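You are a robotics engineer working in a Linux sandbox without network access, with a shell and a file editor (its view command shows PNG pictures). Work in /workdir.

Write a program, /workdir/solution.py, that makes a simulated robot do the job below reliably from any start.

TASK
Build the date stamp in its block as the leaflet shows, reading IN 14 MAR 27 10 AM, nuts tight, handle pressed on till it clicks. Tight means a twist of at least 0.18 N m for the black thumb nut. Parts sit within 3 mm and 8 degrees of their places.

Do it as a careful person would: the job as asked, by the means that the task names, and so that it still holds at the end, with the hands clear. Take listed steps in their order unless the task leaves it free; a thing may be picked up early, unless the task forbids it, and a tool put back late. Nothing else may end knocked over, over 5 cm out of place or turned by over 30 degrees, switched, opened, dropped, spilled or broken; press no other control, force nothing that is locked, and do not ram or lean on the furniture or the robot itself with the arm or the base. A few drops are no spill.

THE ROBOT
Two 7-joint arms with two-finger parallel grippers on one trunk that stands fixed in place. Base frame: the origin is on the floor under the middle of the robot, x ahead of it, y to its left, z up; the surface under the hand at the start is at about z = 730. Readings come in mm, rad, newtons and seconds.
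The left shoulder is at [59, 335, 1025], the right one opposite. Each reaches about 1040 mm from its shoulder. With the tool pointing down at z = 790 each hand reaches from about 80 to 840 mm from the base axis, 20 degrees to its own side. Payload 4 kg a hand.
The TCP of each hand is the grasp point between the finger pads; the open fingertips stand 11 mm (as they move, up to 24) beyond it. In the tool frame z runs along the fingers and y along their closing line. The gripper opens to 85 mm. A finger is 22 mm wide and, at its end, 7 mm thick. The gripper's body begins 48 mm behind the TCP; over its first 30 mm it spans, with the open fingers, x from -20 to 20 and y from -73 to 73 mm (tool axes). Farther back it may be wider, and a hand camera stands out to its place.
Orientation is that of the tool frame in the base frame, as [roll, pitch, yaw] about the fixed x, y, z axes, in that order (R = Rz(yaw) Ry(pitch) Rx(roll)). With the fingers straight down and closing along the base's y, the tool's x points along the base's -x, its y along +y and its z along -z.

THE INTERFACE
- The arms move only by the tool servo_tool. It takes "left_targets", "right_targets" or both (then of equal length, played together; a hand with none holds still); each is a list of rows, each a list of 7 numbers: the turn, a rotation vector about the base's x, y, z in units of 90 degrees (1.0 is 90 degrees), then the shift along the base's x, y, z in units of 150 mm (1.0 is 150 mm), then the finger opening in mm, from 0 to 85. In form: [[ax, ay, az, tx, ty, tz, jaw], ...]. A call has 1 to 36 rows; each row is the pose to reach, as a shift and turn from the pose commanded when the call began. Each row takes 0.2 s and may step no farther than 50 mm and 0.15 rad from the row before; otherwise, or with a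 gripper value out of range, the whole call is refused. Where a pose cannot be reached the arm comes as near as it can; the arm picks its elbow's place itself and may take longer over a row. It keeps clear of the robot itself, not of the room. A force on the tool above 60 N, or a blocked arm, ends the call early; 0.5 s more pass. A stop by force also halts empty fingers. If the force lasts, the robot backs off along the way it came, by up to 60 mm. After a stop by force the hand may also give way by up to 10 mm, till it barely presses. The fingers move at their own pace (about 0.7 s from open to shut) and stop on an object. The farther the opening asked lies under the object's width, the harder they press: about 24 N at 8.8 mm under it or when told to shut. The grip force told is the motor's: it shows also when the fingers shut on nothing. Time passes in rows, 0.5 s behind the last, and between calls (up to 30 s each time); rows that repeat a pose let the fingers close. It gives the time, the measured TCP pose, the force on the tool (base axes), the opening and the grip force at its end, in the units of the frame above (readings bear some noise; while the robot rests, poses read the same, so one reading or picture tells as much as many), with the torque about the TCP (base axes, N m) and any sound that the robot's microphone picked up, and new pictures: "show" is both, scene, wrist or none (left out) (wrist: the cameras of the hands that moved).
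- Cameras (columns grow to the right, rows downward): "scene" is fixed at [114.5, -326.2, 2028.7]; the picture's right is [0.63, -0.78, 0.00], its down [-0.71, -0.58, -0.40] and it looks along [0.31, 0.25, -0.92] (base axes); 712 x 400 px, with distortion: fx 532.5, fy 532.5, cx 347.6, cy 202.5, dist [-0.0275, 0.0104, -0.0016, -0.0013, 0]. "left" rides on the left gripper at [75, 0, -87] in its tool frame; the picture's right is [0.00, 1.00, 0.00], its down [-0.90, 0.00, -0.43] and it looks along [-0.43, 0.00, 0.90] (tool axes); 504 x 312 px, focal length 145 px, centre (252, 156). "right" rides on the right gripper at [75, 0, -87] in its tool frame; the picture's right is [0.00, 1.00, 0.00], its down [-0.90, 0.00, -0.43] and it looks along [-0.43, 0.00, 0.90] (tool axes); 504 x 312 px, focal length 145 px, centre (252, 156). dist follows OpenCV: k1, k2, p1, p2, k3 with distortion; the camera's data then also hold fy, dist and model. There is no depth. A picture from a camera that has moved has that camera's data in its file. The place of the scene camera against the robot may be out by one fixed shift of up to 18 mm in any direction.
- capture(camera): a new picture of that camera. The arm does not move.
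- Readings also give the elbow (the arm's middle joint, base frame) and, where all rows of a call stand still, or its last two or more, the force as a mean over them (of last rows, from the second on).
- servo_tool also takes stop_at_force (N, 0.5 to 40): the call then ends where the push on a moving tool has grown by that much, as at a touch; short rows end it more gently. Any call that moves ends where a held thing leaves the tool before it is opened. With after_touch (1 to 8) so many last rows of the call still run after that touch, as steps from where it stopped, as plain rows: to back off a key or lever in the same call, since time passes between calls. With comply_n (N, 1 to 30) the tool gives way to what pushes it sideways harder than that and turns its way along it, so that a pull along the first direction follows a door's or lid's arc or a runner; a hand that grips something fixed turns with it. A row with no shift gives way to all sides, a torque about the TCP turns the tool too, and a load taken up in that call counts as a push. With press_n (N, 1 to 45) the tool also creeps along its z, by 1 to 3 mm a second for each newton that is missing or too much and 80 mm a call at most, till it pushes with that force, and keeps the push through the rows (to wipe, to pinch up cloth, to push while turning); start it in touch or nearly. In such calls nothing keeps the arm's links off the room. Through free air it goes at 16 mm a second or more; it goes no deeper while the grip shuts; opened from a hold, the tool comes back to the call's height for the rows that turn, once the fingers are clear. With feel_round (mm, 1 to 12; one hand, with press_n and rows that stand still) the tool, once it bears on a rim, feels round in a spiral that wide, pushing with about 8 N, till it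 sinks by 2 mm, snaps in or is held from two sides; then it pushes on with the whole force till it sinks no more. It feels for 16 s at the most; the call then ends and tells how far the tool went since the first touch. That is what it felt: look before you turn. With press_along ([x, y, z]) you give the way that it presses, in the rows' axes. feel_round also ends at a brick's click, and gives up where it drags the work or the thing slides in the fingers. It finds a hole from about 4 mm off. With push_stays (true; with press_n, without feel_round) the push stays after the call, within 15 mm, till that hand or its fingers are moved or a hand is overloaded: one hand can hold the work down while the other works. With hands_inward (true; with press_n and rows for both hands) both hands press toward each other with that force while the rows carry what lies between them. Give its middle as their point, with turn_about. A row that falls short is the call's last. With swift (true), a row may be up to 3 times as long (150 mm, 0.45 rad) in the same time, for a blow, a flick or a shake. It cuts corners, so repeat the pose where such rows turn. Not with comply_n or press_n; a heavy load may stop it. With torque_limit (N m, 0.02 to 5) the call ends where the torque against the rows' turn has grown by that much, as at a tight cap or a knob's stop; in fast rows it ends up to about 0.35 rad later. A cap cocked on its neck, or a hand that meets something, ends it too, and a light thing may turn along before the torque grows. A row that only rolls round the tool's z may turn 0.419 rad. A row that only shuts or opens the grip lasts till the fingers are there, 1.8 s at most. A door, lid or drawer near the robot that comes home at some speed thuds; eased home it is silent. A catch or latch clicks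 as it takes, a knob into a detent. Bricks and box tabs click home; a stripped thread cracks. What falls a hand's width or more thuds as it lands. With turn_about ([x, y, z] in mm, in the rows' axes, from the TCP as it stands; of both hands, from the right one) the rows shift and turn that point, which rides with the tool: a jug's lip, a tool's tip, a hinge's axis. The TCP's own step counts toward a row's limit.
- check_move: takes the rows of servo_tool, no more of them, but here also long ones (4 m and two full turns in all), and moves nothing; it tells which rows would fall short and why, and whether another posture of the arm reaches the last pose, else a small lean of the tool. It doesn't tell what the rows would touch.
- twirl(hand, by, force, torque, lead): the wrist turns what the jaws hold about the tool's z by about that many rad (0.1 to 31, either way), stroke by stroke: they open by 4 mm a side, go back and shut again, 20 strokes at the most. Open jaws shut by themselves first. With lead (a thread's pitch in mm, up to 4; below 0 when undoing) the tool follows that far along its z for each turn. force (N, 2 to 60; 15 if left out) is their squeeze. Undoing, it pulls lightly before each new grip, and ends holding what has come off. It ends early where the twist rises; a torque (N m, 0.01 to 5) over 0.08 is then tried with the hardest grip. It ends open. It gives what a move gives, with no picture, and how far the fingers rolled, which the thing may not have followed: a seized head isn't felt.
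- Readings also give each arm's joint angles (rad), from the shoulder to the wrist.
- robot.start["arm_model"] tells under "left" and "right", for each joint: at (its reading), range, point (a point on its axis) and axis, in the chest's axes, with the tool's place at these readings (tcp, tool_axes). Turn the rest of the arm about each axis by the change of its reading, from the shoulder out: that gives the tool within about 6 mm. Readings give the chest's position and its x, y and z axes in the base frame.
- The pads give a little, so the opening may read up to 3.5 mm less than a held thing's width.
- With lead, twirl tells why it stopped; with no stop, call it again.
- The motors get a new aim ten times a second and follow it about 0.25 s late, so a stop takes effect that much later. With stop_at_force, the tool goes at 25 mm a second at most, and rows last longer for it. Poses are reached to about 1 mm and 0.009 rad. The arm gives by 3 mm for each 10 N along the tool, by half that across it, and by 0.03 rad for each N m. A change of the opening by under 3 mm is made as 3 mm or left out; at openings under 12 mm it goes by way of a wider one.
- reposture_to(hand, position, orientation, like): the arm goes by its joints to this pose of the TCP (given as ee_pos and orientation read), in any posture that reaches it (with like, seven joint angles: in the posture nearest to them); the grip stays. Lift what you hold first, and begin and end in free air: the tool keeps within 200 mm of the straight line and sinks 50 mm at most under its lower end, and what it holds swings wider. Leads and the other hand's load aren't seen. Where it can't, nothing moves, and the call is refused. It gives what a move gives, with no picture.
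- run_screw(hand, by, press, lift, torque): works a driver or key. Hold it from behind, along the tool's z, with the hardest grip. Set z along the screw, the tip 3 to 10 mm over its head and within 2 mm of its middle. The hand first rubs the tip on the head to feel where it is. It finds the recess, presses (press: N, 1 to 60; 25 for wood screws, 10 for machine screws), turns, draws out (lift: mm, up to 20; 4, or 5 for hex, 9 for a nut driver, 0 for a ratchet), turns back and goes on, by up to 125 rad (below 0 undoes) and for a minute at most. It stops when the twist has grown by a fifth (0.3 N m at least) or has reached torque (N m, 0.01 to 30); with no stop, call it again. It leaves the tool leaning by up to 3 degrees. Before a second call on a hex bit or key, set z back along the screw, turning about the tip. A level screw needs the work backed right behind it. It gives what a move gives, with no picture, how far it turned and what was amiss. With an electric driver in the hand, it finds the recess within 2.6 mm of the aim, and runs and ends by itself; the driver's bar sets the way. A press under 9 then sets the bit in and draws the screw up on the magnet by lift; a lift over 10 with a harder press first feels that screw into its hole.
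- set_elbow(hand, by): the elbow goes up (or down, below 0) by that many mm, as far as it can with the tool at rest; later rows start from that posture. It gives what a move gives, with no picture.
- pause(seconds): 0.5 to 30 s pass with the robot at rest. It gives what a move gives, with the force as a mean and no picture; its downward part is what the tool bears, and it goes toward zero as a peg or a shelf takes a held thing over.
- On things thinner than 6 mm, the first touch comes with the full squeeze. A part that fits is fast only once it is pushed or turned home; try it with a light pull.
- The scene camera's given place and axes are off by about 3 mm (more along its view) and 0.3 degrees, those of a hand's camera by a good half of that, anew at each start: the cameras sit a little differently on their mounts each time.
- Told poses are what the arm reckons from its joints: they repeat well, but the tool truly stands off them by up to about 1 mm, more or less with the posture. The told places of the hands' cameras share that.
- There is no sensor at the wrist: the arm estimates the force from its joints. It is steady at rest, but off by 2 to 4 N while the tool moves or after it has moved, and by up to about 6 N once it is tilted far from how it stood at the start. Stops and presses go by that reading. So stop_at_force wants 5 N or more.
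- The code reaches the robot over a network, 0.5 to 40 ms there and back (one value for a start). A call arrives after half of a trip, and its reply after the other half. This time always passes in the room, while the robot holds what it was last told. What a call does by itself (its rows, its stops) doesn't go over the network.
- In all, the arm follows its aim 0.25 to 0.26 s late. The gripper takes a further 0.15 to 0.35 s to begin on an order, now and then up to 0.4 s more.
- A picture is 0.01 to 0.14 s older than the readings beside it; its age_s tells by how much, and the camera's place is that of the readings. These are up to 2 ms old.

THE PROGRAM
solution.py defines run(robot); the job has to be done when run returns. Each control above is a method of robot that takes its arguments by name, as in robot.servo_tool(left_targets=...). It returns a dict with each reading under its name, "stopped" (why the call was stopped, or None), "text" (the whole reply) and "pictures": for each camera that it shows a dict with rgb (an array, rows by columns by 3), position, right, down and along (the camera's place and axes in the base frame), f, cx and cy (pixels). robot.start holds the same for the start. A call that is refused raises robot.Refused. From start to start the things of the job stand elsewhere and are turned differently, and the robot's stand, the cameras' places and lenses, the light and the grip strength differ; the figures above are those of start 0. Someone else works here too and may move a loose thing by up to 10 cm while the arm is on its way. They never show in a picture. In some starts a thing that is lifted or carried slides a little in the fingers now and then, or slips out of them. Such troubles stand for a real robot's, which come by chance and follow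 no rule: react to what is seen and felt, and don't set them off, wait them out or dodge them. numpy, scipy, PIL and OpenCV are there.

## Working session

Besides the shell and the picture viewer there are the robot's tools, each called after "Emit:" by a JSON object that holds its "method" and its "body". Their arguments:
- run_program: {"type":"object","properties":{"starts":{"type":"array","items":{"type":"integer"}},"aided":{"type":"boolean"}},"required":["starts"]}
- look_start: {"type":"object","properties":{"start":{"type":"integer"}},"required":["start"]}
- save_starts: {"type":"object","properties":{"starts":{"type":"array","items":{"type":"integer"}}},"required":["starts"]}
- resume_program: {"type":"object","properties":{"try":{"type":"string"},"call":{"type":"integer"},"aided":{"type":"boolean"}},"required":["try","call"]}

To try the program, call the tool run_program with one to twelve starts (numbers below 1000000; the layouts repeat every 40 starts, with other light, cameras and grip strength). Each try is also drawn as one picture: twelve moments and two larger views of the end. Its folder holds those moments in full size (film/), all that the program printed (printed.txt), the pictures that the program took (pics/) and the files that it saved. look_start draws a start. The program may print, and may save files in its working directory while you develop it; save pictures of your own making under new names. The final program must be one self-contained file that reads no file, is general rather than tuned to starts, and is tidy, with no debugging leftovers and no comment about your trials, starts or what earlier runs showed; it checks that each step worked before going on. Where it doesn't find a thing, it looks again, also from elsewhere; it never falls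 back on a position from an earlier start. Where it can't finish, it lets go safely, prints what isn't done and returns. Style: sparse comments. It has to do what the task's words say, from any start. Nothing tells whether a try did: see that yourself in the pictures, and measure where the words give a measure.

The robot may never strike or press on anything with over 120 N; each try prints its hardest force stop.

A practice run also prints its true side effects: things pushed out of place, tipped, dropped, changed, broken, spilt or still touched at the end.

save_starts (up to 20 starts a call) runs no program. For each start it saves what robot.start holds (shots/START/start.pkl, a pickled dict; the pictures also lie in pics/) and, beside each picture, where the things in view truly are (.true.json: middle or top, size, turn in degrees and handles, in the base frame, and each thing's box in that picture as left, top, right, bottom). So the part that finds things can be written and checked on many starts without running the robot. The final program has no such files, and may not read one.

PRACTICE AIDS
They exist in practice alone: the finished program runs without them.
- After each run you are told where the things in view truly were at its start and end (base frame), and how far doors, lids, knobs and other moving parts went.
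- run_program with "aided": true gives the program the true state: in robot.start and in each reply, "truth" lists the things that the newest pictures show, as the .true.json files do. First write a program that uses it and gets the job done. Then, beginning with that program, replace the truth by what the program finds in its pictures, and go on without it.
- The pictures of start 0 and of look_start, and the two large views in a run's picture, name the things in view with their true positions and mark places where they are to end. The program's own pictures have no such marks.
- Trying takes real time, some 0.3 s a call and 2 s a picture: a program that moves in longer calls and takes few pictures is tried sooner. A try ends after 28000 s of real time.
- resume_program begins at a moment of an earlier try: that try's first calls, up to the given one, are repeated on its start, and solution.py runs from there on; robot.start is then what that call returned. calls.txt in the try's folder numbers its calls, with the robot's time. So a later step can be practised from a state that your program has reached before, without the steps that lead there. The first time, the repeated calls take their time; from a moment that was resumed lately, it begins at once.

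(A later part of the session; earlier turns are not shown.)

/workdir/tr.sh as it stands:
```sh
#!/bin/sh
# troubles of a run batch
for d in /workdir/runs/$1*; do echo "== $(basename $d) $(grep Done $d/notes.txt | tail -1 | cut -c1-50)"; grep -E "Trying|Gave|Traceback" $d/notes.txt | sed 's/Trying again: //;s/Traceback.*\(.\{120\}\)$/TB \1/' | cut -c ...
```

Emit:
{"method": "run_program", "body": {"starts": [1,2,5,7,10,11,12,13,14,15,16,37], "aided": true}}

```text
start 1: the program ran to its end; ended at 1512 s after 784 calls; force stops 0; side effects: none; picture: runs/024_start1/film.png
truly, at the start (base frame, mm): setting block middle [689.0, -93.0, 740.0], turned 83.0 degrees; stamp head middle [628.0, -250.0, 767.0], turned 117.0 degrees; red type slug middle [655.0, 122.0, 753.0], turned 13.0 degrees; white type slug middle [732.0, 138.0, 745.0], turned 91.0 degrees; yellow type slug middle [659.0, 64.0, 753.0], turned 42.0 degrees; blue type slug middle [665.0, 234.0, 753.0], turned -171.0 degrees; green type slug middle [727.0, 15.0, 738.0], turned 22.0 degrees; orange type slug middle [597.0, -24.0, 745.0], turned 136.0 degrees; clamp bar middle [761.0, -348.0, 745.0], turned 90.0 degrees; black thumb nut middle [567.0, -261.0, 744.0], turned 28.0 degrees; black thumb nut middle [695.0, -388.0, 744.0], turned 121.0 degrees; stamp handle middle [622.0, -372.0, 753.0], turned -33.0 degrees; yellow type slug middle [625.0, 212.0, 753.0], turned -90.0 degrees; orange type slug middle [625.0, 140.0, 753.0], turned -90.0 degrees; white type slug middle [689.0, 176.0, 753.0], turned -90.0 degrees; type case middle [657.0, 140.0, 739.0], turned -90.0 degrees
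truly, at the end (base frame, mm): setting block middle [689.0, -93.0, 740.0], turned 83.0 degrees; stamp head middle [689.0, -93.0, 769.0], turned 83.0 degrees; red type slug middle [684.0, -138.0, 759.0], turned 83.0 degrees; white type slug middle [686.0, -122.0, 759.0], turned 83.0 degrees; yellow type slug middle [689.0, -101.0, 759.0], turned 83.0 degrees; blue type slug middle [691.0, -82.0, 759.0], turned 83.0 degrees; green type slug middle [693.0, -66.0, 759.0], turned 83.0 degrees; orange type slug middle [695.0, -50.0, 759.0], turned 83.0 degrees; clamp bar middle [761.0, -348.0, 745.0], turned 90.0 degrees; black thumb nut middle [567.0, -261.0, 744.0], turned 28.0 degrees; black thumb nut middle [695.0, -388.0, 744.0], turned 121.0 degrees; stamp handle middle [622.0, -372.0, 753.0], turned -33.0 degrees; stamp board middle [657.0, -320.0, 738.0], turned -90.0 degrees; stamp leaflet middle [925.0, -145.0, 863.0], turned -101.0 degrees; yellow t-shirt middle [630.0, 545.0, 762.0], its own corners (two of the hem, then the upper outer ends) [[551.0, 540.0, 731.0], [623.0, 549.0, 731.0], [679.0, 446.0, 731.0], [575.0, 621.0, 731.0]], the middle of its top edge [713.0, 522.0, 735.0], 21% lying open; yellow type slug middle [625.0, 212.0, 753.0], turned -90.0 degrees
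#784 CRASH e RuntimeError('step takes too long')
                                    ^^^^^^^^^^^^^^^^^^^^^^^^^^^^^^^^^^^^^^^^^
RuntimeError: step takes too long

last: #523 Done: the slug AM. retries 2

start 2: the program ran to its end; ended at 1797 s after 786 calls; force stops 0; side effects: none; picture: runs/024_start2/film.png
truly, at the start (base frame, mm): setting block middle [661.0, -77.0, 740.0], turned -92.0 degrees; stamp head middle [605.0, -356.0, 771.0], turned 95.0 degrees; red type slug middle [544.0, 183.0, 753.0], turned -153.0 degrees; white type slug middle [705.0, 136.0, 738.0], turned 86.0 degrees; yellow type slug middle [609.0, 67.0, 753.0], turned -13.0 degrees; blue type slug middle [608.0, 118.0, 753.0], turned -32.0 degrees; green type slug middle [639.0, 212.0, 753.0], turned -90.0 degrees; orange type slug middle [702.0, 40.0, 738.0], turned 86.0 degrees; clamp bar middle [513.0, -320.0, 748.0], turned 126.0 degrees; black thumb nut middle [545.0, -248.0, 744.0], turned -87.0 degrees; black thumb nut middle [713.0, -394.0, 741.0], turned 46.0 degrees; stamp handle middle [487.0, -471.0, 745.0], turned 36.0 degrees; yellow type slug middle [575.0, 212.0, 753.0], turned -90.0 degrees; orange type slug middle [575.0, 140.0, 753.0], turned -90.0 degrees; white type slug middle [639.0, 176.0, 753.0], turned -90.0 degrees; type case middle [607.0, 140.0, 739.0], turned -90.0 degrees
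truly, at the end (base frame, mm): setting block middle [661.0, -77.0, 740.0], turned -92.0 degrees; stamp head middle [661.0, -77.0, 769.0], turned -93.0 degrees; red type slug middle [664.0, -33.0, 759.0], turned -93.0 degrees; white type slug middle [663.0, -49.0, 759.0], turned -93.0 degrees; yellow type slug middle [662.0, -69.0, 759.0], turned -92.0 degrees; blue type slug middle [661.0, -89.0, 759.0], turned -92.0 degrees; green type slug middle [660.0, -105.0, 759.0], turned -93.0 degrees; orange type slug middle [660.0, -121.0, 759.0], turned -93.0 degrees; clamp bar middle [661.0, -78.0, 784.0], turned -93.0 degrees; black thumb nut middle [664.0, -16.0, 788.0], turned 172.0 degrees; black thumb nut middle [659.0, -138.0, 788.0], turned -49.0 degrees; stamp handle middle [661.0, -78.0, 817.0], turned -21.0 degrees; yellow t-shirt middle [580.0, 545.0, 762.0], its own corners (two of the hem, then the upper outer ends) [[501.0, 540.0, 731.0], [573.0, 549.0, 731.0], [629.0, 446.0, 731.0], [525.0, 621.0, 731.0]], the middle of its top edge [663.0, 522.0, 735.0], 21% lying open; stamp board middle [607.0, -312.0, 738.0], turned -87.0 degrees; orange type slug middle [575.0, 140.0, 753.0], turned -90.0 degrees; white type slug middle [639.0, 176.0, 753.0], turned -90.0 degrees
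last: #785 Done: the handle. retries 1

start 5: the program did not end by itself; ended at 45 s after 34 calls; force stops 0; side effects: none; picture: runs/024_start5/film.png
truly, at the start (base frame, mm): setting block middle [610.0, -85.0, 740.0], turned -8.0 degrees; stamp head middle [662.0, -320.0, 771.0], turned -90.0 degrees; red type slug middle [558.0, 81.0, 736.0], turned -156.0 degrees; white type slug middle [661.0, 107.0, 753.0], turned -91.0 degrees; yellow type slug middle [577.0, 194.0, 742.0], turned 106.0 degrees; blue type slug middle [649.0, 274.0, 737.0], turned 65.0 degrees; green type slug middle [731.0, 262.0, 736.0], turned -134.0 degrees; orange type slug middle [552.0, 122.0, 737.0], turned 113.0 degrees; clamp bar middle [722.0, -320.0, 756.0], turned -90.0 degrees; black thumb nut middle [761.0, -378.0, 738.0], turned -93.0 degrees; black thumb nut middle [581.0, -211.0, 738.0], turned -100.0 degrees; stamp handle middle [581.0, -299.0, 754.0], turned -102.0 degrees; orange type slug middle [625.0, 140.0, 753.0], turned -90.0 degrees; yellow type slug middle [625.0, 212.0, 753.0], turned -90.0 degrees; type case middle [657.0, 140.0, 739.0], turned -90.0 degrees; white type slug middle [689.0, 176.0, 753.0], turned -90.0 degrees
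truly, at the end (base frame, mm): setting block middle [610.0, -85.0, 740.0], turned -8.0 degrees; stamp head middle [662.0, -320.0, 771.0], turned -90.0 degrees; red type slug middle [558.0, 81.0, 736.0], turned -156.0 degrees; white type slug middle [661.0, 107.0, 753.0], turned -91.0 degrees; yellow type slug middle [577.0, 194.0, 742.0], turned 106.0 degrees; blue type slug middle [649.0, 274.0, 737.0], turned 65.0 degrees; green type slug middle [731.0, 262.0, 736.0], turned -134.0 degrees; orange type slug middle [552.0, 122.0, 737.0], turned 113.0 degrees; clamp bar middle [722.0, -320.0, 756.0], turned -90.0 degrees; black thumb nut middle [761.0, -378.0, 738.0], turned -93.0 degrees; black thumb nut middle [581.0, -211.0, 738.0], turned -100.0 degrees; stamp handle middle [581.0, -299.0, 754.0], turned -102.0 degrees; stamp leaflet middle [907.0, -71.0, 863.0], turned -77.0 degrees; stamp board middle [657.0, -320.0, 738.0], turned -90.0 degrees; green type slug middle [689.0, 104.0, 753.0], turned -90.0 degrees; yellow t-shirt middle [630.0, 544.0, 762.0], its own corners (two of the hem, then the upper outer ends) [[551.0, 540.0, 731.0], [623.0, 549.0, 731.0], [679.0, 446.0, 731.0], [575.0, 621.0, 731.0]], the middle of its top edge [714.0, 522.0, 735.0], 21% lying open

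start 7: the program ran to its end; ended at 2032 s after 921 calls; force stops 0; side effects: none; picture: runs/024_start7/film.png
truly, at the start (base frame, mm): setting block middle [639.0, -24.0, 740.0], turned 11.0 degrees; stamp head middle [654.0, -148.0, 765.0], turned 74.0 degrees; red type slug middle [755.0, 218.0, 738.0], turned 85.0 degrees; white type slug middle [659.0, 350.0, 745.0], turned -108.0 degrees; yellow type slug middle [655.0, 143.0, 753.0], turned -99.0 degrees; blue type slug middle [750.0, 245.0, 738.0], turned 91.0 degrees; green type slug middle [654.0, 224.0, 753.0], turned 80.0 degrees; orange type slug middle [751.0, 325.0, 737.0], turned 43.0 degrees; clamp bar middle [732.0, -231.0, 756.0], turned -87.0 degrees; black thumb nut middle [655.0, -306.0, 744.0], turned -64.0 degrees; black thumb nut middle [582.0, -238.0, 744.0], turned -54.0 degrees; stamp handle middle [575.0, -305.0, 750.0], turned -167.0 degrees; yellow type slug middle [625.0, 312.0, 753.0], turned -90.0 degrees; orange type slug middle [625.0, 240.0, 753.0], turned -90.0 degrees; stamp board middle [667.0, -234.0, 738.0], turned -87.0 degrees; type case middle [657.0, 240.0, 739.0], turned -90.0 degrees
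truly, at the end (base frame, mm): setting block middle [626.0, -24.0, 740.0], turned 11.0 degrees; stamp head middle [626.0, -25.0, 769.0], turned 11.0 degrees; orange type slug middle [669.0, -16.0, 759.0], turned 11.0 degrees; clamp bar middle [626.0, -25.0, 784.0], turned -169.0 degrees; black thumb nut middle [566.0, -36.0, 788.0], turned -127.0 degrees; black thumb nut middle [686.0, -13.0, 788.0], turned -175.0 degrees; stamp handle middle [626.0, -25.0, 817.0], turned 144.0 degrees; yellow t-shirt middle [630.0, 645.0, 762.0], its own corners (two of the hem, then the upper outer ends) [[551.0, 640.0, 731.0], [623.0, 649.0, 731.0], [679.0, 546.0, 731.0], [575.0, 721.0, 731.0]], the middle of its top edge [713.0, 622.0, 735.0], 21% lying open; yellow type slug middle [625.0, 312.0, 753.0], turned -90.0 degrees; orange type slug middle [625.0, 240.0, 753.0], turned -90.0 degrees; white type slug middle [689.0, 276.0, 753.0], turned -90.0 degrees; type case middle [657.0, 240.0, 739.0], turned -90.0 degrees; stamp board middle [667.0, -234.0, 738.0], turned -87.0 degrees
last: #919 Done: the handle. retries 4

start 10: the program ran to its end; ended at 1571 s after 736 calls; force stops 0; side effects: none; picture: runs/024_start10/film.png
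truly, at the start (base frame, mm): setting block middle [582.0, -15.0, 740.0], turned 179.0 degrees; stamp head middle [617.0, -265.0, 771.0], turned -86.0 degrees; red type slug middle [647.0, 57.0, 738.0], turned -29.0 degrees; white type slug middle [617.0, 323.0, 737.0], turned -79.0 degrees; yellow type slug middle [549.0, 96.0, 753.0], turned -68.0 degrees; blue type slug middle [697.0, 277.0, 737.0], turned -10.0 degrees; green type slug middle [543.0, 230.0, 753.0], turned 151.0 degrees; orange type slug middle [543.0, 152.0, 753.0], turned 107.0 degrees; clamp bar middle [677.0, -260.0, 756.0], turned -86.0 degrees; black thumb nut middle [562.0, -187.0, 744.0], turned -36.0 degrees; black thumb nut middle [522.0, -287.0, 744.0], turned 53.0 degrees; stamp handle middle [515.0, -393.0, 745.0], turned -98.0 degrees; stamp board middle [612.0, -265.0, 738.0], turned -86.0 degrees; yellow type slug middle [575.0, 262.0, 753.0], turned -90.0 degrees; orange type slug middle [575.0, 190.0, 753.0], turned -90.0 degrees; white type slug middle [639.0, 226.0, 753.0], turned -90.0 degrees
truly, at the end (base frame, mm): setting block middle [582.0, -15.0, 740.0], turned 179.0 degrees; stamp head middle [582.0, -15.0, 769.0], turned 179.0 degrees; green type slug middle [554.0, -15.0, 759.0], turned 179.0 degrees; orange type slug middle [539.0, -15.0, 759.0], turned 179.0 degrees; clamp bar middle [582.0, -15.0, 784.0], turned -1.0 degrees; black thumb nut middle [521.0, -14.0, 788.0], turned 35.0 degrees; black thumb nut middle [643.0, -16.0, 788.0], turned -167.0 degrees; stamp handle middle [582.0, -15.0, 816.0], turned 136.0 degrees; yellow t-shirt middle [580.0, 595.0, 762.0], its own corners (two of the hem, then the upper outer ends) [[501.0, 590.0, 731.0],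 [573.0, 599.0, 731.0], [629.0, 496.0, 731.0], [525.0, 671.0, 731.0]], the middle of its top edge [663.0, 572.0, 735.0], 21% lying open; yellow type slug middle [575.0, 262.0, 753.0], turned -90.0 degrees; stamp board middle [612.0, -265.0, 738.0], turned -86.0 degrees; orange type slug middle [575.0, 190.0, 753.0], turned -90.0 degrees; white type slug middle [639.0, 226.0, 753.0], turned -90.0 degrees; type case middle [607.0, 190.0, 739.0], turned -90.0 degrees
last: #735 Done: the handle. retries 1

start 11: the program ran to its end; ended at 1643 s after 701 calls; force stops 0; side effects: none; picture: runs/024_start11/film.png
truly, at the start (base frame, mm): setting block middle [604.0, -18.0, 740.0], turned 14.0 degrees; stamp head middle [598.0, -284.0, 771.0], turned -84.0 degrees; red type slug middle [592.0, 138.0, 753.0], turned 12.0 degrees; white type slug middle [657.0, 233.0, 753.0], turned -98.0 degrees; yellow type slug middle [679.0, 198.0, 745.0], turned 45.0 degrees; blue type slug middle [615.0, 318.0, 737.0], turned -129.0 degrees; green type slug middle [627.0, 264.0, 753.0], turned -92.0 degrees; orange type slug middle [677.0, 147.0, 745.0], turned 77.0 degrees; clamp bar middle [643.0, -188.0, 750.0], turned 90.0 degrees; black thumb nut middle [509.0, -243.0, 744.0], turned 63.0 degrees; black thumb nut middle [705.0, -168.0, 736.0], turned -137.0 degrees; stamp handle middle [810.0, -370.0, 745.0], turned 30.0 degrees; orange type slug middle [560.0, 195.0, 753.0], turned -92.0 degrees; yellow type slug middle [563.0, 267.0, 753.0], turned -92.0 degrees; white type slug middle [625.0, 228.0, 753.0], turned -92.0 degrees; type case middle [592.0, 194.0, 739.0], turned -92.0 degrees
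truly, at the end (base frame, mm): setting block middle [604.0, -18.0, 740.0], turned 14.0 degrees; stamp head middle [604.0, -18.0, 769.0], turned 13.0 degrees; yellow type slug middle [596.0, -20.0, 759.0], turned 14.0 degrees; blue type slug middle [615.0, -15.0, 759.0], turned 14.0 degrees; green type slug middle [631.0, -12.0, 759.0], turned 14.0 degrees; orange type slug middle [646.0, -8.0, 759.0], turned 13.0 degrees; clamp bar middle [604.0, -18.0, 784.0], turned 13.0 degrees; black thumb nut middle [663.0, -4.0, 788.0], turned 5.0 degrees; black thumb nut middle [544.0, -32.0, 788.0], turned -143.0 degrees; stamp handle middle [605.0, -18.0, 817.0], turned -90.0 degrees; yellow t-shirt middle [580.0, 595.0, 762.0], its own corners (two of the hem, then the upper outer ends) [[501.0, 590.0, 731.0], [573.0, 599.0, 731.0], [629.0, 496.0, 731.0], [525.0, 671.0, 731.0]], the middle of its top edge [663.0, 572.0, 735.0], 21% lying open; yellow type slug middle [563.0, 267.0, 753.0], turned -92.0 degrees; stamp board middle [593.0, -284.0, 738.0], turned -84.0 degrees; orange type slug middle [560.0, 195.0, 753.0], turned -92.0 degrees; white type slug middle [625.0, 229.0, 753.0], turned -92.0 degrees; type case middle [592.0, 194.0, 739.0], turned -92.0 degrees
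last: #700 Done: the handle. retries 0

start 12: the program ran to its end; ended at 1826 s after 810 calls; force stops 0; side effects: none; picture: runs/024_start12/film.png
truly, at the start (base frame, mm): setting block middle [616.0, 5.0, 740.0], turned -26.0 degrees; stamp head middle [620.0, -143.0, 763.0], turned -155.0 degrees; red type slug middle [725.0, 347.0, 745.0], turned 42.0 degrees; white type slug middle [626.0, 112.0, 738.0], turned 3.0 degrees; yellow type slug middle [745.0, 292.0, 740.0], turned 180.0 degrees; blue type slug middle [658.0, 376.0, 737.0], turned -119.0 degrees; green type slug middle [553.0, 231.0, 736.0], turned -21.0 degrees; orange type slug middle [755.0, 153.0, 737.0], turned 36.0 degrees; clamp bar middle [672.0, -324.0, 749.0], turned -105.0 degrees; black thumb nut middle [566.0, -131.0, 744.0], turned 131.0 degrees; black thumb nut middle [601.0, -224.0, 744.0], turned 55.0 degrees; stamp handle middle [585.0, -306.0, 753.0], turned -49.0 degrees; yellow type slug middle [625.0, 312.0, 753.0], turned -90.0 degrees; orange type slug middle [625.0, 240.0, 753.0], turned -90.0 degrees; type case middle [657.0, 240.0, 739.0], turned -90.0 degrees; white type slug middle [689.0, 276.0, 753.0], turned -90.0 degrees
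truly, at the end (base frame, mm): setting block middle [616.0, 5.0, 740.0], turned -26.0 degrees; stamp head middle [617.0, 5.0, 769.0], turned -26.0 degrees; orange type slug middle [656.0, -14.0, 759.0], turned -26.0 degrees; clamp bar middle [617.0, 5.0, 784.0], turned 154.0 degrees; black thumb nut middle [671.0, -22.0, 788.0], turned 44.0 degrees; black thumb nut middle [562.0, 32.0, 788.0], turned -35.0 degrees; stamp handle middle [617.0, 4.0, 817.0], turned -116.0 degrees; yellow t-shirt middle [630.0, 644.0, 762.0], its own corners (two of the hem, then the upper outer ends) [[551.0, 640.0, 731.0], [623.0, 649.0, 731.0], [679.0, 546.0, 731.0], [575.0, 721.0, 731.0]], the middle of its top edge [714.0, 622.0, 735.0], 21% lying open; yellow type slug middle [625.0, 312.0, 753.0], turned -90.0 degrees; orange type slug middle [625.0, 240.0, 753.0], turned -90.0 degrees; white type slug middle [689.0, 276.0, 753.0], turned -90.0 degrees; type case middle [657.0, 240.0, 739.0], turned -90.0 degrees; stamp board middle [657.0, -221.0, 738.0], turned -91.0 degrees
last: #808 Done: the handle. retries 1

start 13: the program ran to its end; ended at 2310 s after 1061 calls; force stops 0; side effects: stamp handle on the floor; picture: runs/024_start13/film.png
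truly, at the start (base frame, mm): setting block middle [625.0, 30.0, 740.0], turned 165.0 degrees; stamp head middle [553.0, -141.0, 763.0], turned 163.0 degrees; red type slug middle [637.0, 114.0, 736.0], turned 125.0 degrees; white type slug middle [730.0, 107.0, 738.0], turned 8.0 degrees; yellow type slug middle [582.0, 124.0, 738.0], turned 130.0 degrees; blue type slug middle [736.0, 365.0, 738.0], turned 166.0 degrees; green type slug middle [658.0, 331.0, 753.0], turned 101.0 degrees; orange type slug middle [562.0, 218.0, 738.0], turned -91.0 degrees; clamp bar middle [708.0, -220.0, 756.0], turned -89.0 degrees; black thumb nut middle [718.0, -319.0, 744.0], turned -4.0 degrees; black thumb nut middle [560.0, -329.0, 741.0], turned -63.0 degrees; stamp handle middle [649.0, -237.0, 754.0], turned -168.0 degrees; orange type slug middle [625.0, 240.0, 753.0], turned -90.0 degrees; yellow type slug middle [625.0, 312.0, 753.0], turned -90.0 degrees; green type slug middle [689.0, 204.0, 753.0], turned -90.0 degrees; type case middle [657.0, 240.0, 739.0], turned -90.0 degrees
truly, at the end (base frame, mm): setting block middle [615.0, 30.0, 740.0], turned 166.0 degrees; stamp head middle [615.0, 30.0, 769.0], turned 165.0 degrees; red type slug middle [658.0, 18.0, 759.0], turned 165.0 degrees; orange type slug middle [573.0, 41.0, 759.0], turned 165.0 degrees; clamp bar middle [615.0, 30.0, 784.0], turned 165.0 degrees; black thumb nut middle [674.0, 14.0, 788.0], turned 135.0 degrees; yellow t-shirt middle [630.0, 645.0, 762.0], its own corners (two of the hem, then the upper outer ends) [[551.0, 640.0, 731.0], [623.0, 649.0, 731.0], [679.0, 546.0, 731.0], [575.0, 721.0, 731.0]], the middle of its top edge [713.0, 622.0, 735.0], 21% lying open; orange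 type slug middle [625.0, 240.0, 753.0], turned -90.0 degrees; white type slug middle [689.0, 276.0, 753.0], turned -90.0 degrees; type case middle [657.0, 240.0, 739.0], turned -90.0 degrees; stamp board middle [644.0, -222.0, 738.0], turned -89.0 degrees
#1060 Gave up, as the handle was not found. Not done: the handle.
last: #862 Done: tightening the right nut. retries 3

start 14: the program ran to its end; ended at 1795 s after 856 calls; force stops 0; side effects: none; picture: runs/024_start14/film.png
truly, at the start (base frame, mm): setting block middle [675.0, -33.0, 740.0], turned -170.0 degrees; stamp head middle [584.0, -203.0, 765.0], turned -39.0 degrees; red type slug middle [563.0, 120.0, 738.0], turned 95.0 degrees; white type slug middle [713.0, 101.0, 753.0], turned -108.0 degrees; yellow type slug middle [679.0, 320.0, 738.0], turned -5.0 degrees; blue type slug middle [578.0, 59.0, 737.0], turned 68.0 degrees; green type slug middle [565.0, 169.0, 736.0], turned 137.0 degrees; orange type slug middle [744.0, 240.0, 738.0], turned -94.0 degrees; clamp bar middle [730.0, -347.0, 748.0], turned -16.0 degrees; black thumb nut middle [613.0, -268.0, 744.0], turned -69.0 degrees; black thumb nut middle [553.0, -218.0, 738.0], turned 55.0 degrees; stamp handle middle [565.0, -333.0, 751.0], turned 144.0 degrees; orange type slug middle [625.0, 190.0, 753.0], turned -90.0 degrees; yellow type slug middle [625.0, 262.0, 753.0], turned -90.0 degrees; type case middle [657.0, 190.0, 739.0], turned -90.0 degrees; green type slug middle [689.0, 154.0, 753.0], turned -90.0 degrees
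truly, at the end (base frame, mm): setting block middle [629.0, -44.0, 740.0], turned -170.0 degrees; stamp head middle [629.0, -44.0, 769.0], turned -171.0 degrees; orange type slug middle [587.0, -51.0, 759.0], turned -171.0 degrees; clamp bar middle [629.0, -44.0, 784.0], turned 9.0 degrees; black thumb nut middle [690.0, -34.0, 788.0], turned 65.0 degrees; black thumb nut middle [569.0, -54.0, 788.0], turned 169.0 degrees; stamp handle middle [629.0, -44.0, 816.0], turned 91.0 degrees; yellow t-shirt middle [630.0, 595.0, 762.0], its own corners (two of the hem, then the upper outer ends) [[551.0, 590.0, 731.0], [623.0, 599.0, 731.0], [679.0, 496.0, 731.0], [575.0, 671.0, 731.0]], the middle of its top edge [713.0, 572.0, 735.0], 21% lying open; yellow type slug middle [625.0, 262.0, 753.0], turned -90.0 degrees; stamp board middle [657.0, -270.0, 738.0], turned -90.0 degrees; orange type slug middle [625.0, 190.0, 753.0], turned -90.0 degrees
last: #855 Done: the handle. retries 0

start 15: the program ran to its end; ended at 1877 s after 908 calls; force stops 0; side effects: none; picture: runs/024_start15/film.png
truly, at the start (base frame, mm): setting block middle [707.0, -80.0, 740.0], turned -177.0 degrees; stamp head middle [640.0, -285.0, 765.0], turned 9.0 degrees; red type slug middle [782.0, 51.0, 745.0], turned 89.0 degrees; white type slug middle [633.0, 125.0, 745.0], turned -6.0 degrees; yellow type slug middle [770.0, 103.0, 753.0], turned 2.0 degrees; blue type slug middle [706.0, 163.0, 753.0], turned -64.0 degrees; green type slug middle [706.0, 198.0, 753.0], turned -13.0 degrees; orange type slug middle [779.0, 269.0, 737.0], turned 120.0 degrees; clamp bar middle [776.0, -311.0, 756.0], turned -88.0 degrees; black thumb nut middle [642.0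, -208.0, 740.0], turned -16.0 degrees; black thumb nut middle [746.0, -417.0, 741.0], turned -5.0 degrees; stamp handle middle [597.0, -348.0, 745.0], turned 170.0 degrees; yellow type slug middle [675.0, 212.0, 753.0], turned -90.0 degrees; orange type slug middle [675.0, 140.0, 753.0], turned -90.0 degrees; type case middle [707.0, 140.0, 739.0], turned -90.0 degrees; white type slug middle [739.0, 176.0, 753.0], turned -90.0 degrees
truly, at the end (base frame, mm): setting block middle [651.0, -88.0, 740.0], turned -177.0 degrees; stamp head middle [651.0, -88.0, 769.0], turned -178.0 degrees; clamp bar middle [651.0, -88.0, 784.0], turned 2.0 degrees; black thumb nut middle [712.0, -86.0, 788.0], turned 100.0 degrees; black thumb nut middle [590.0, -91.0, 788.0], turned -82.0 degrees; stamp handle middle [651.0, -88.0, 817.0], turned 107.0 degrees; yellow t-shirt middle [680.0, 544.0, 762.0], its own corners (two of the hem, then the upper outer ends) [[601.0, 540.0, 731.0], [673.0, 549.0, 731.0], [729.0, 446.0, 731.0], [625.0, 621.0, 731.0]], the middle of its top edge [764.0, 522.0, 735.0], 21% lying open; stamp board middle [711.0, -313.0, 738.0], turned -88.0 degrees
last: #907 Done: the handle. retries 0

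start 16: the program ran to its end; ended at 1904 s after 847 calls; force stops 0; side effects: none; picture: runs/024_start16/film.png
truly, at the start (base frame, mm): setting block middle [661.0, -35.0, 740.0], turned 28.0 degrees; stamp head middle [675.0, -370.0, 763.0], turned 77.0 degrees; red type slug middle [673.0, 147.0, 753.0], turned -88.0 degrees; white type slug middle [707.0, 91.0, 753.0], turned -171.0 degrees; yellow type slug middle [801.0, 78.0, 738.0], turned 79.0 degrees; blue type slug middle [639.0, 254.0, 753.0], turned 104.0 degrees; green type slug middle [758.0, 259.0, 753.0], turned -141.0 degrees; orange type slug middle [738.0, 113.0, 753.0], turned -88.0 degrees; clamp bar middle [783.0, -268.0, 756.0], turned -116.0 degrees; black thumb nut middle [707.0, -253.0, 744.0], turned 23.0 degrees; black thumb nut middle [649.0, -257.0, 744.0], turned -90.0 degrees; stamp handle middle [529.0, -399.0, 745.0], turned 22.0 degrees; yellow type slug middle [670.0, 255.0, 753.0], turned -88.0 degrees; orange type slug middle [672.0, 183.0, 753.0], turned -88.0 degrees; type case middle [704.0, 184.0, 739.0], turned -88.0 degrees; white type slug middle [735.0, 221.0, 753.0], turned -88.0 degrees
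truly, at the end (base frame, mm): setting block middle [631.0, -43.0, 740.0], turned 28.0 degrees; stamp head middle [632.0, -43.0, 769.0], turned 28.0 degrees; blue type slug middle [642.0, -37.0, 759.0], turned 28.0 degrees; green type slug middle [656.0, -30.0, 759.0], turned 28.0 degrees; orange type slug middle [670.0, -22.0, 759.0], turned 28.0 degrees; clamp bar middle [632.0, -43.0, 784.0], turned -152.0 degrees; black thumb nut middle [686.0, -14.0, 788.0], turned 54.0 degrees; black thumb nut middle [578.0, -71.0, 788.0], turned -157.0 degrees; stamp handle middle [632.0, -43.0, 817.0], turned 41.0 degrees; yellow t-shirt middle [680.0, 594.0, 762.0], its own corners (two of the hem, then the upper outer ends) [[601.0, 590.0, 731.0], [673.0, 599.0, 731.0], [729.0, 496.0, 731.0], [625.0, 671.0, 731.0]], the middle of its top edge [764.0, 572.0, 735.0], 21% lying open; yellow type slug middle [669.0, 256.0, 753.0], turned -89.0 degrees
last: #845 Done: the handle. retries 0

start 37: the program ran to its end; ended at 576 s after 332 calls; force stops 0; side effects: none; picture: runs/024_start37/film.png
truly, at the start (base frame, mm): setting block middle [689.0, 25.0, 740.0], turned -20.0 degrees; stamp head middle [646.0, -161.0, 763.0], turned 21.0 degrees; red type slug middle [616.0, 161.0, 736.0], turned 173.0 degrees; white type slug middle [607.0, 269.0, 737.0], turned 38.0 degrees; yellow type slug middle [770.0, 329.0, 753.0], turned 63.0 degrees; blue type slug middle [623.0, 202.0, 737.0], turned 44.0 degrees; green type slug middle [678.0, 112.0, 736.0], turned -172.0 degrees; orange type slug middle [708.0, 276.0, 753.0], turned -29.0 degrees; clamp bar middle [766.0, -189.0, 756.0], turned 94.0 degrees; black thumb nut middle [763.0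, -314.0, 744.0], turned -45.0 degrees; black thumb nut middle [634.0, -246.0, 744.0], turned -110.0 degrees; stamp handle middle [643.0, -328.0, 751.0], turned -3.0 degrees; stamp board middle [707.0, -220.0, 738.0], turned -90.0 degrees; orange type slug middle [675.0, 240.0, 753.0], turned -90.0 degrees; yellow type slug middle [675.0, 312.0, 753.0], turned -90.0 degrees; type case middle [707.0, 240.0, 739.0], turned -90.0 degrees
truly, at the end (base frame, mm): setting block middle [628.0, -9.0, 740.0], turned -12.0 degrees; stamp head middle [628.0, -8.0, 769.0], turned -12.0 degrees; red type slug middle [616.0, 161.0, 736.0], turned 173.0 degrees; white type slug middle [607.0, 269.0, 737.0], turned 38.0 degrees; yellow type slug middle [770.0, 329.0, 753.0], turned 63.0 degrees; blue type slug middle [623.0, 202.0, 737.0], turned 44.0 degrees; green type slug middle [678.0, 112.0, 736.0], turned -172.0 degrees; orange type slug middle [708.0, 276.0, 753.0], turned -29.0 degrees; clamp bar middle [766.0, -189.0, 756.0], turned 94.0 degrees; black thumb nut middle [763.0, -314.0, 744.0], turned -45.0 degrees; black thumb nut middle [634.0, -246.0, 744.0], turned -110.0 degrees; stamp handle middle [643.0, -328.0, 751.0], turned -4.0 degrees; yellow t-shirt middle [680.0, 645.0, 762.0], its own corners (two of the hem, then the upper outer ends) [[601.0, 640.0, 731.0], [673.0, 649.0, 731.0], [729.0, 546.0, 731.0], [625.0, 721.0, 731.0]], the middle of its top edge [763.0, 622.0, 735.0], 21% lying open; yellow type slug middle [675.0, 312.0, 753.0], turned -90.0 degrees; orange type slug middle [675.0, 240.0, 753.0], turned -90.0 degrees
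#331 Gave up, as the red slug was not found. Not done: the slug IN, the slug 14, the 
last: #161 Done: the head. retries 0
```

```bash
cd /workdir
./tr.sh 024 4 2>/dev/null | grep -v "^==.*handle.$" ; grep -h probe runs/024_start{2,7,10,14}/notes.txt | sed 's/stopped: the twist at the wrist rose to the torque asked for/TQ/;s/fingers rolled/r/;s/strokes/s/;s/black t/n/;s/setting/b/' | cut -c1-150; ls runs/024_start5; cat runs/024_start5/printed.txt | tail -5; grep -h missing runs/024*/notes.txt | cut -c1-60 | tr '\n' ';'
```

```text
== 024_start1 #523 Done: the slug AM.
#649 the clamp bar could not be taken.
#779 the clamp bar could not be taken.
#784 TB /                                     ^^^^^^^^^^^^^^^^^^^^^^^^^^^^^^^^^^^^^^^^^ // RuntimeError: step takes too long // 
#668 the handle slipped out of the fingers.
#560 the right arm refused (row 1 steps farther than a row can; nothing moved).
== 024_start13 #862 Done: tightening the right nut.
#412 the blue slug slipped out of the fingers.
#580 the orange slug slipped out of the fingers.
#879 the handle slipped out of the fingers.
#1060 Gave up, as the handle was not found. Not done: the handle.
#683 the nut did not come tight.
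== 024_start37 #161 Done: the head.
#331 Gave up, as the red slug was not found. Not done: the slug IN, the slug 14, the slug MAR, the slug 27, the slug 10, the slug AM, the cl
== 024_start5 
#614 the right arm refused (row 1 steps farther than a row can; nothing moved).
#746 the right arm did not arrive (fell short).
#763 the nut did not come tight.
#858 the stamp is not where it was seen.
#712 probe [('b', -92.0), ('n', -48.0)]
#716 probe 0.25 r: 0.017 / s: 2 / TQ [('b', -92.0), ('n', -49.0)] 
#720 probe 0.32 r: 0.017 / s: 2 / TQ [('b', -92.0), ('n', -49.0)] 
#724 probe 0.42 r: 2.007 / s: 3 [('b', -92.0), ('n', -49.0)] 
#728 probe 0.60 r: 2.007 / s: 3 [('b', -92.0), ('n', -49.0)] 
#795 probe [('b', 11.0), ('n', -175.0)]
#799 probe 0.25 r: 0.0 / s: 2 / TQ [('b', 11.0), ('n', -175.0)] 
#803 probe 0.32 r: 0.017 / s: 2 / TQ [('b', 11.0), ('n', -175.0)] 
#807 probe 0.42 r: 2.007 / s: 2 [('b', 11.0), ('n', -175.0)] 
#811 probe 0.60 r: 2.007 / s: 3 [('b', 11.0), ('n', -175.0)] 
#633 probe [('b', 179.0), ('n', 35.0)]
#637 probe 0.25 r: 0.017 / s: 2 / TQ [('b', 179.0), ('n', 35.0)] 
#641 probe 0.32 r: 0.524 / s: 2 / TQ [('b', 179.0), ('n', 35.0)] 
#645 probe 0.42 r: 2.007 / s: 2 [('b', 179.0), ('n', 35.0)] 
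#649 probe 0.60 r: 2.007 / s: 2 [('b', 179.0), ('n', 35.0)] 
#780 probe [('b', -170.0), ('n', 171.0)]
#784 probe 0.25 r: 0.017 / s: 2 / TQ [('b', -170.0), ('n', 169.0)] 
#788 probe 0.32 r: 0.0 / s: 2 / TQ [('b', -170.0), ('n', 169.0)] 
#792 probe 0.42 r: 0.0 / s: 2 / TQ [('b', -170.0), ('n', 169.0)] 
#796 probe 0.60 r: 0.017 / s: 2 / TQ [('b', -170.0), ('n', 169.0)] 
calls.txt
film
film.png
pics
printed.txt
solution.py
#38 missing;#34 missing;#34 missing;#38 missing;#34 missing nut;#68 missing;#36 missing;#34 missing handle;#68 missing handle;#34 missing;#36 missing;#34 missing red slug white slug blue slug;#68 missing red slug white slug blue slug;#36 missing;
```

```bash
cd /workdir; ls; wc -l src/*.py dev.py; cat build.sh tr.sh n.sh; ls runs 2>/dev/null | tail -30
```

```text
S.py
base0.py
base1.py
base2.py
build.sh
cl.py
collect.py
data.py
dev.py
dv.py
ed.py
ev.py
geo.py
js.py
n.sh
pics
resume.py
rp.py
runs
sheet.py
shots
show.py
solution.py
src
start0
stats.py
t1.py
t_a.py
t_b.py
t_cal.py
t_close.py
t_ev.py
t_ev2.py
t_find.py
t_ik.py
t_leaf.py
t_text.py
t_text2.py
t_text3.py
tr.sh
truth.py
v
  100 src/a_math.py
  171 src/b_shapes.py
  158 src/c_view.py
  281 src/d_find.py
  228 src/e_arm.py
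  172 src/f_plan.py
  309 src/g_hands.py
  246 src/h_job.py
   71 dev.py
 1736 total
#!/bin/sh
cd /workdir; cat src/*.py > S.py; cat S.py "$@" > solution.py
#!/bin/sh
# troubles of a run batch
for d in /workdir/runs/$1*; do echo "== $(basename $d) $(grep Done $d/notes.txt | tail -1 | cut -c1-50)"; grep -E "Trying|Gave|Traceback" $d/notes.txt | sed 's/Trying again: //;s/Traceback.*\(.\{120\}\)$/TB \1/' | cut -c1-140 | head -${2:-6}; done
#!/bin/sh
grep -v "elbow\|CHECK" /workdir/runs/$1/notes.txt | awk -v a=$2 -v b=$3 '{k=substr($1,2)+0; if(k>=a&&k<=b) print}' | grep -E "${4:-.}" | cut -c1-${W:-190}
021_start3
021_start5
022_start0
022_start2
022_start3
022_start5
023_start1
023_start14
023_start15
023_start16
023_start2
023_start26
023_start3
023_start4
023_start5
023_start6
023_start8
023_start9
024_start1
024_start10
024_start11
024_start12
024_start13
024_start14
024_start15
024_start16
024_start2
024_start37
024_start5
024_start7
```

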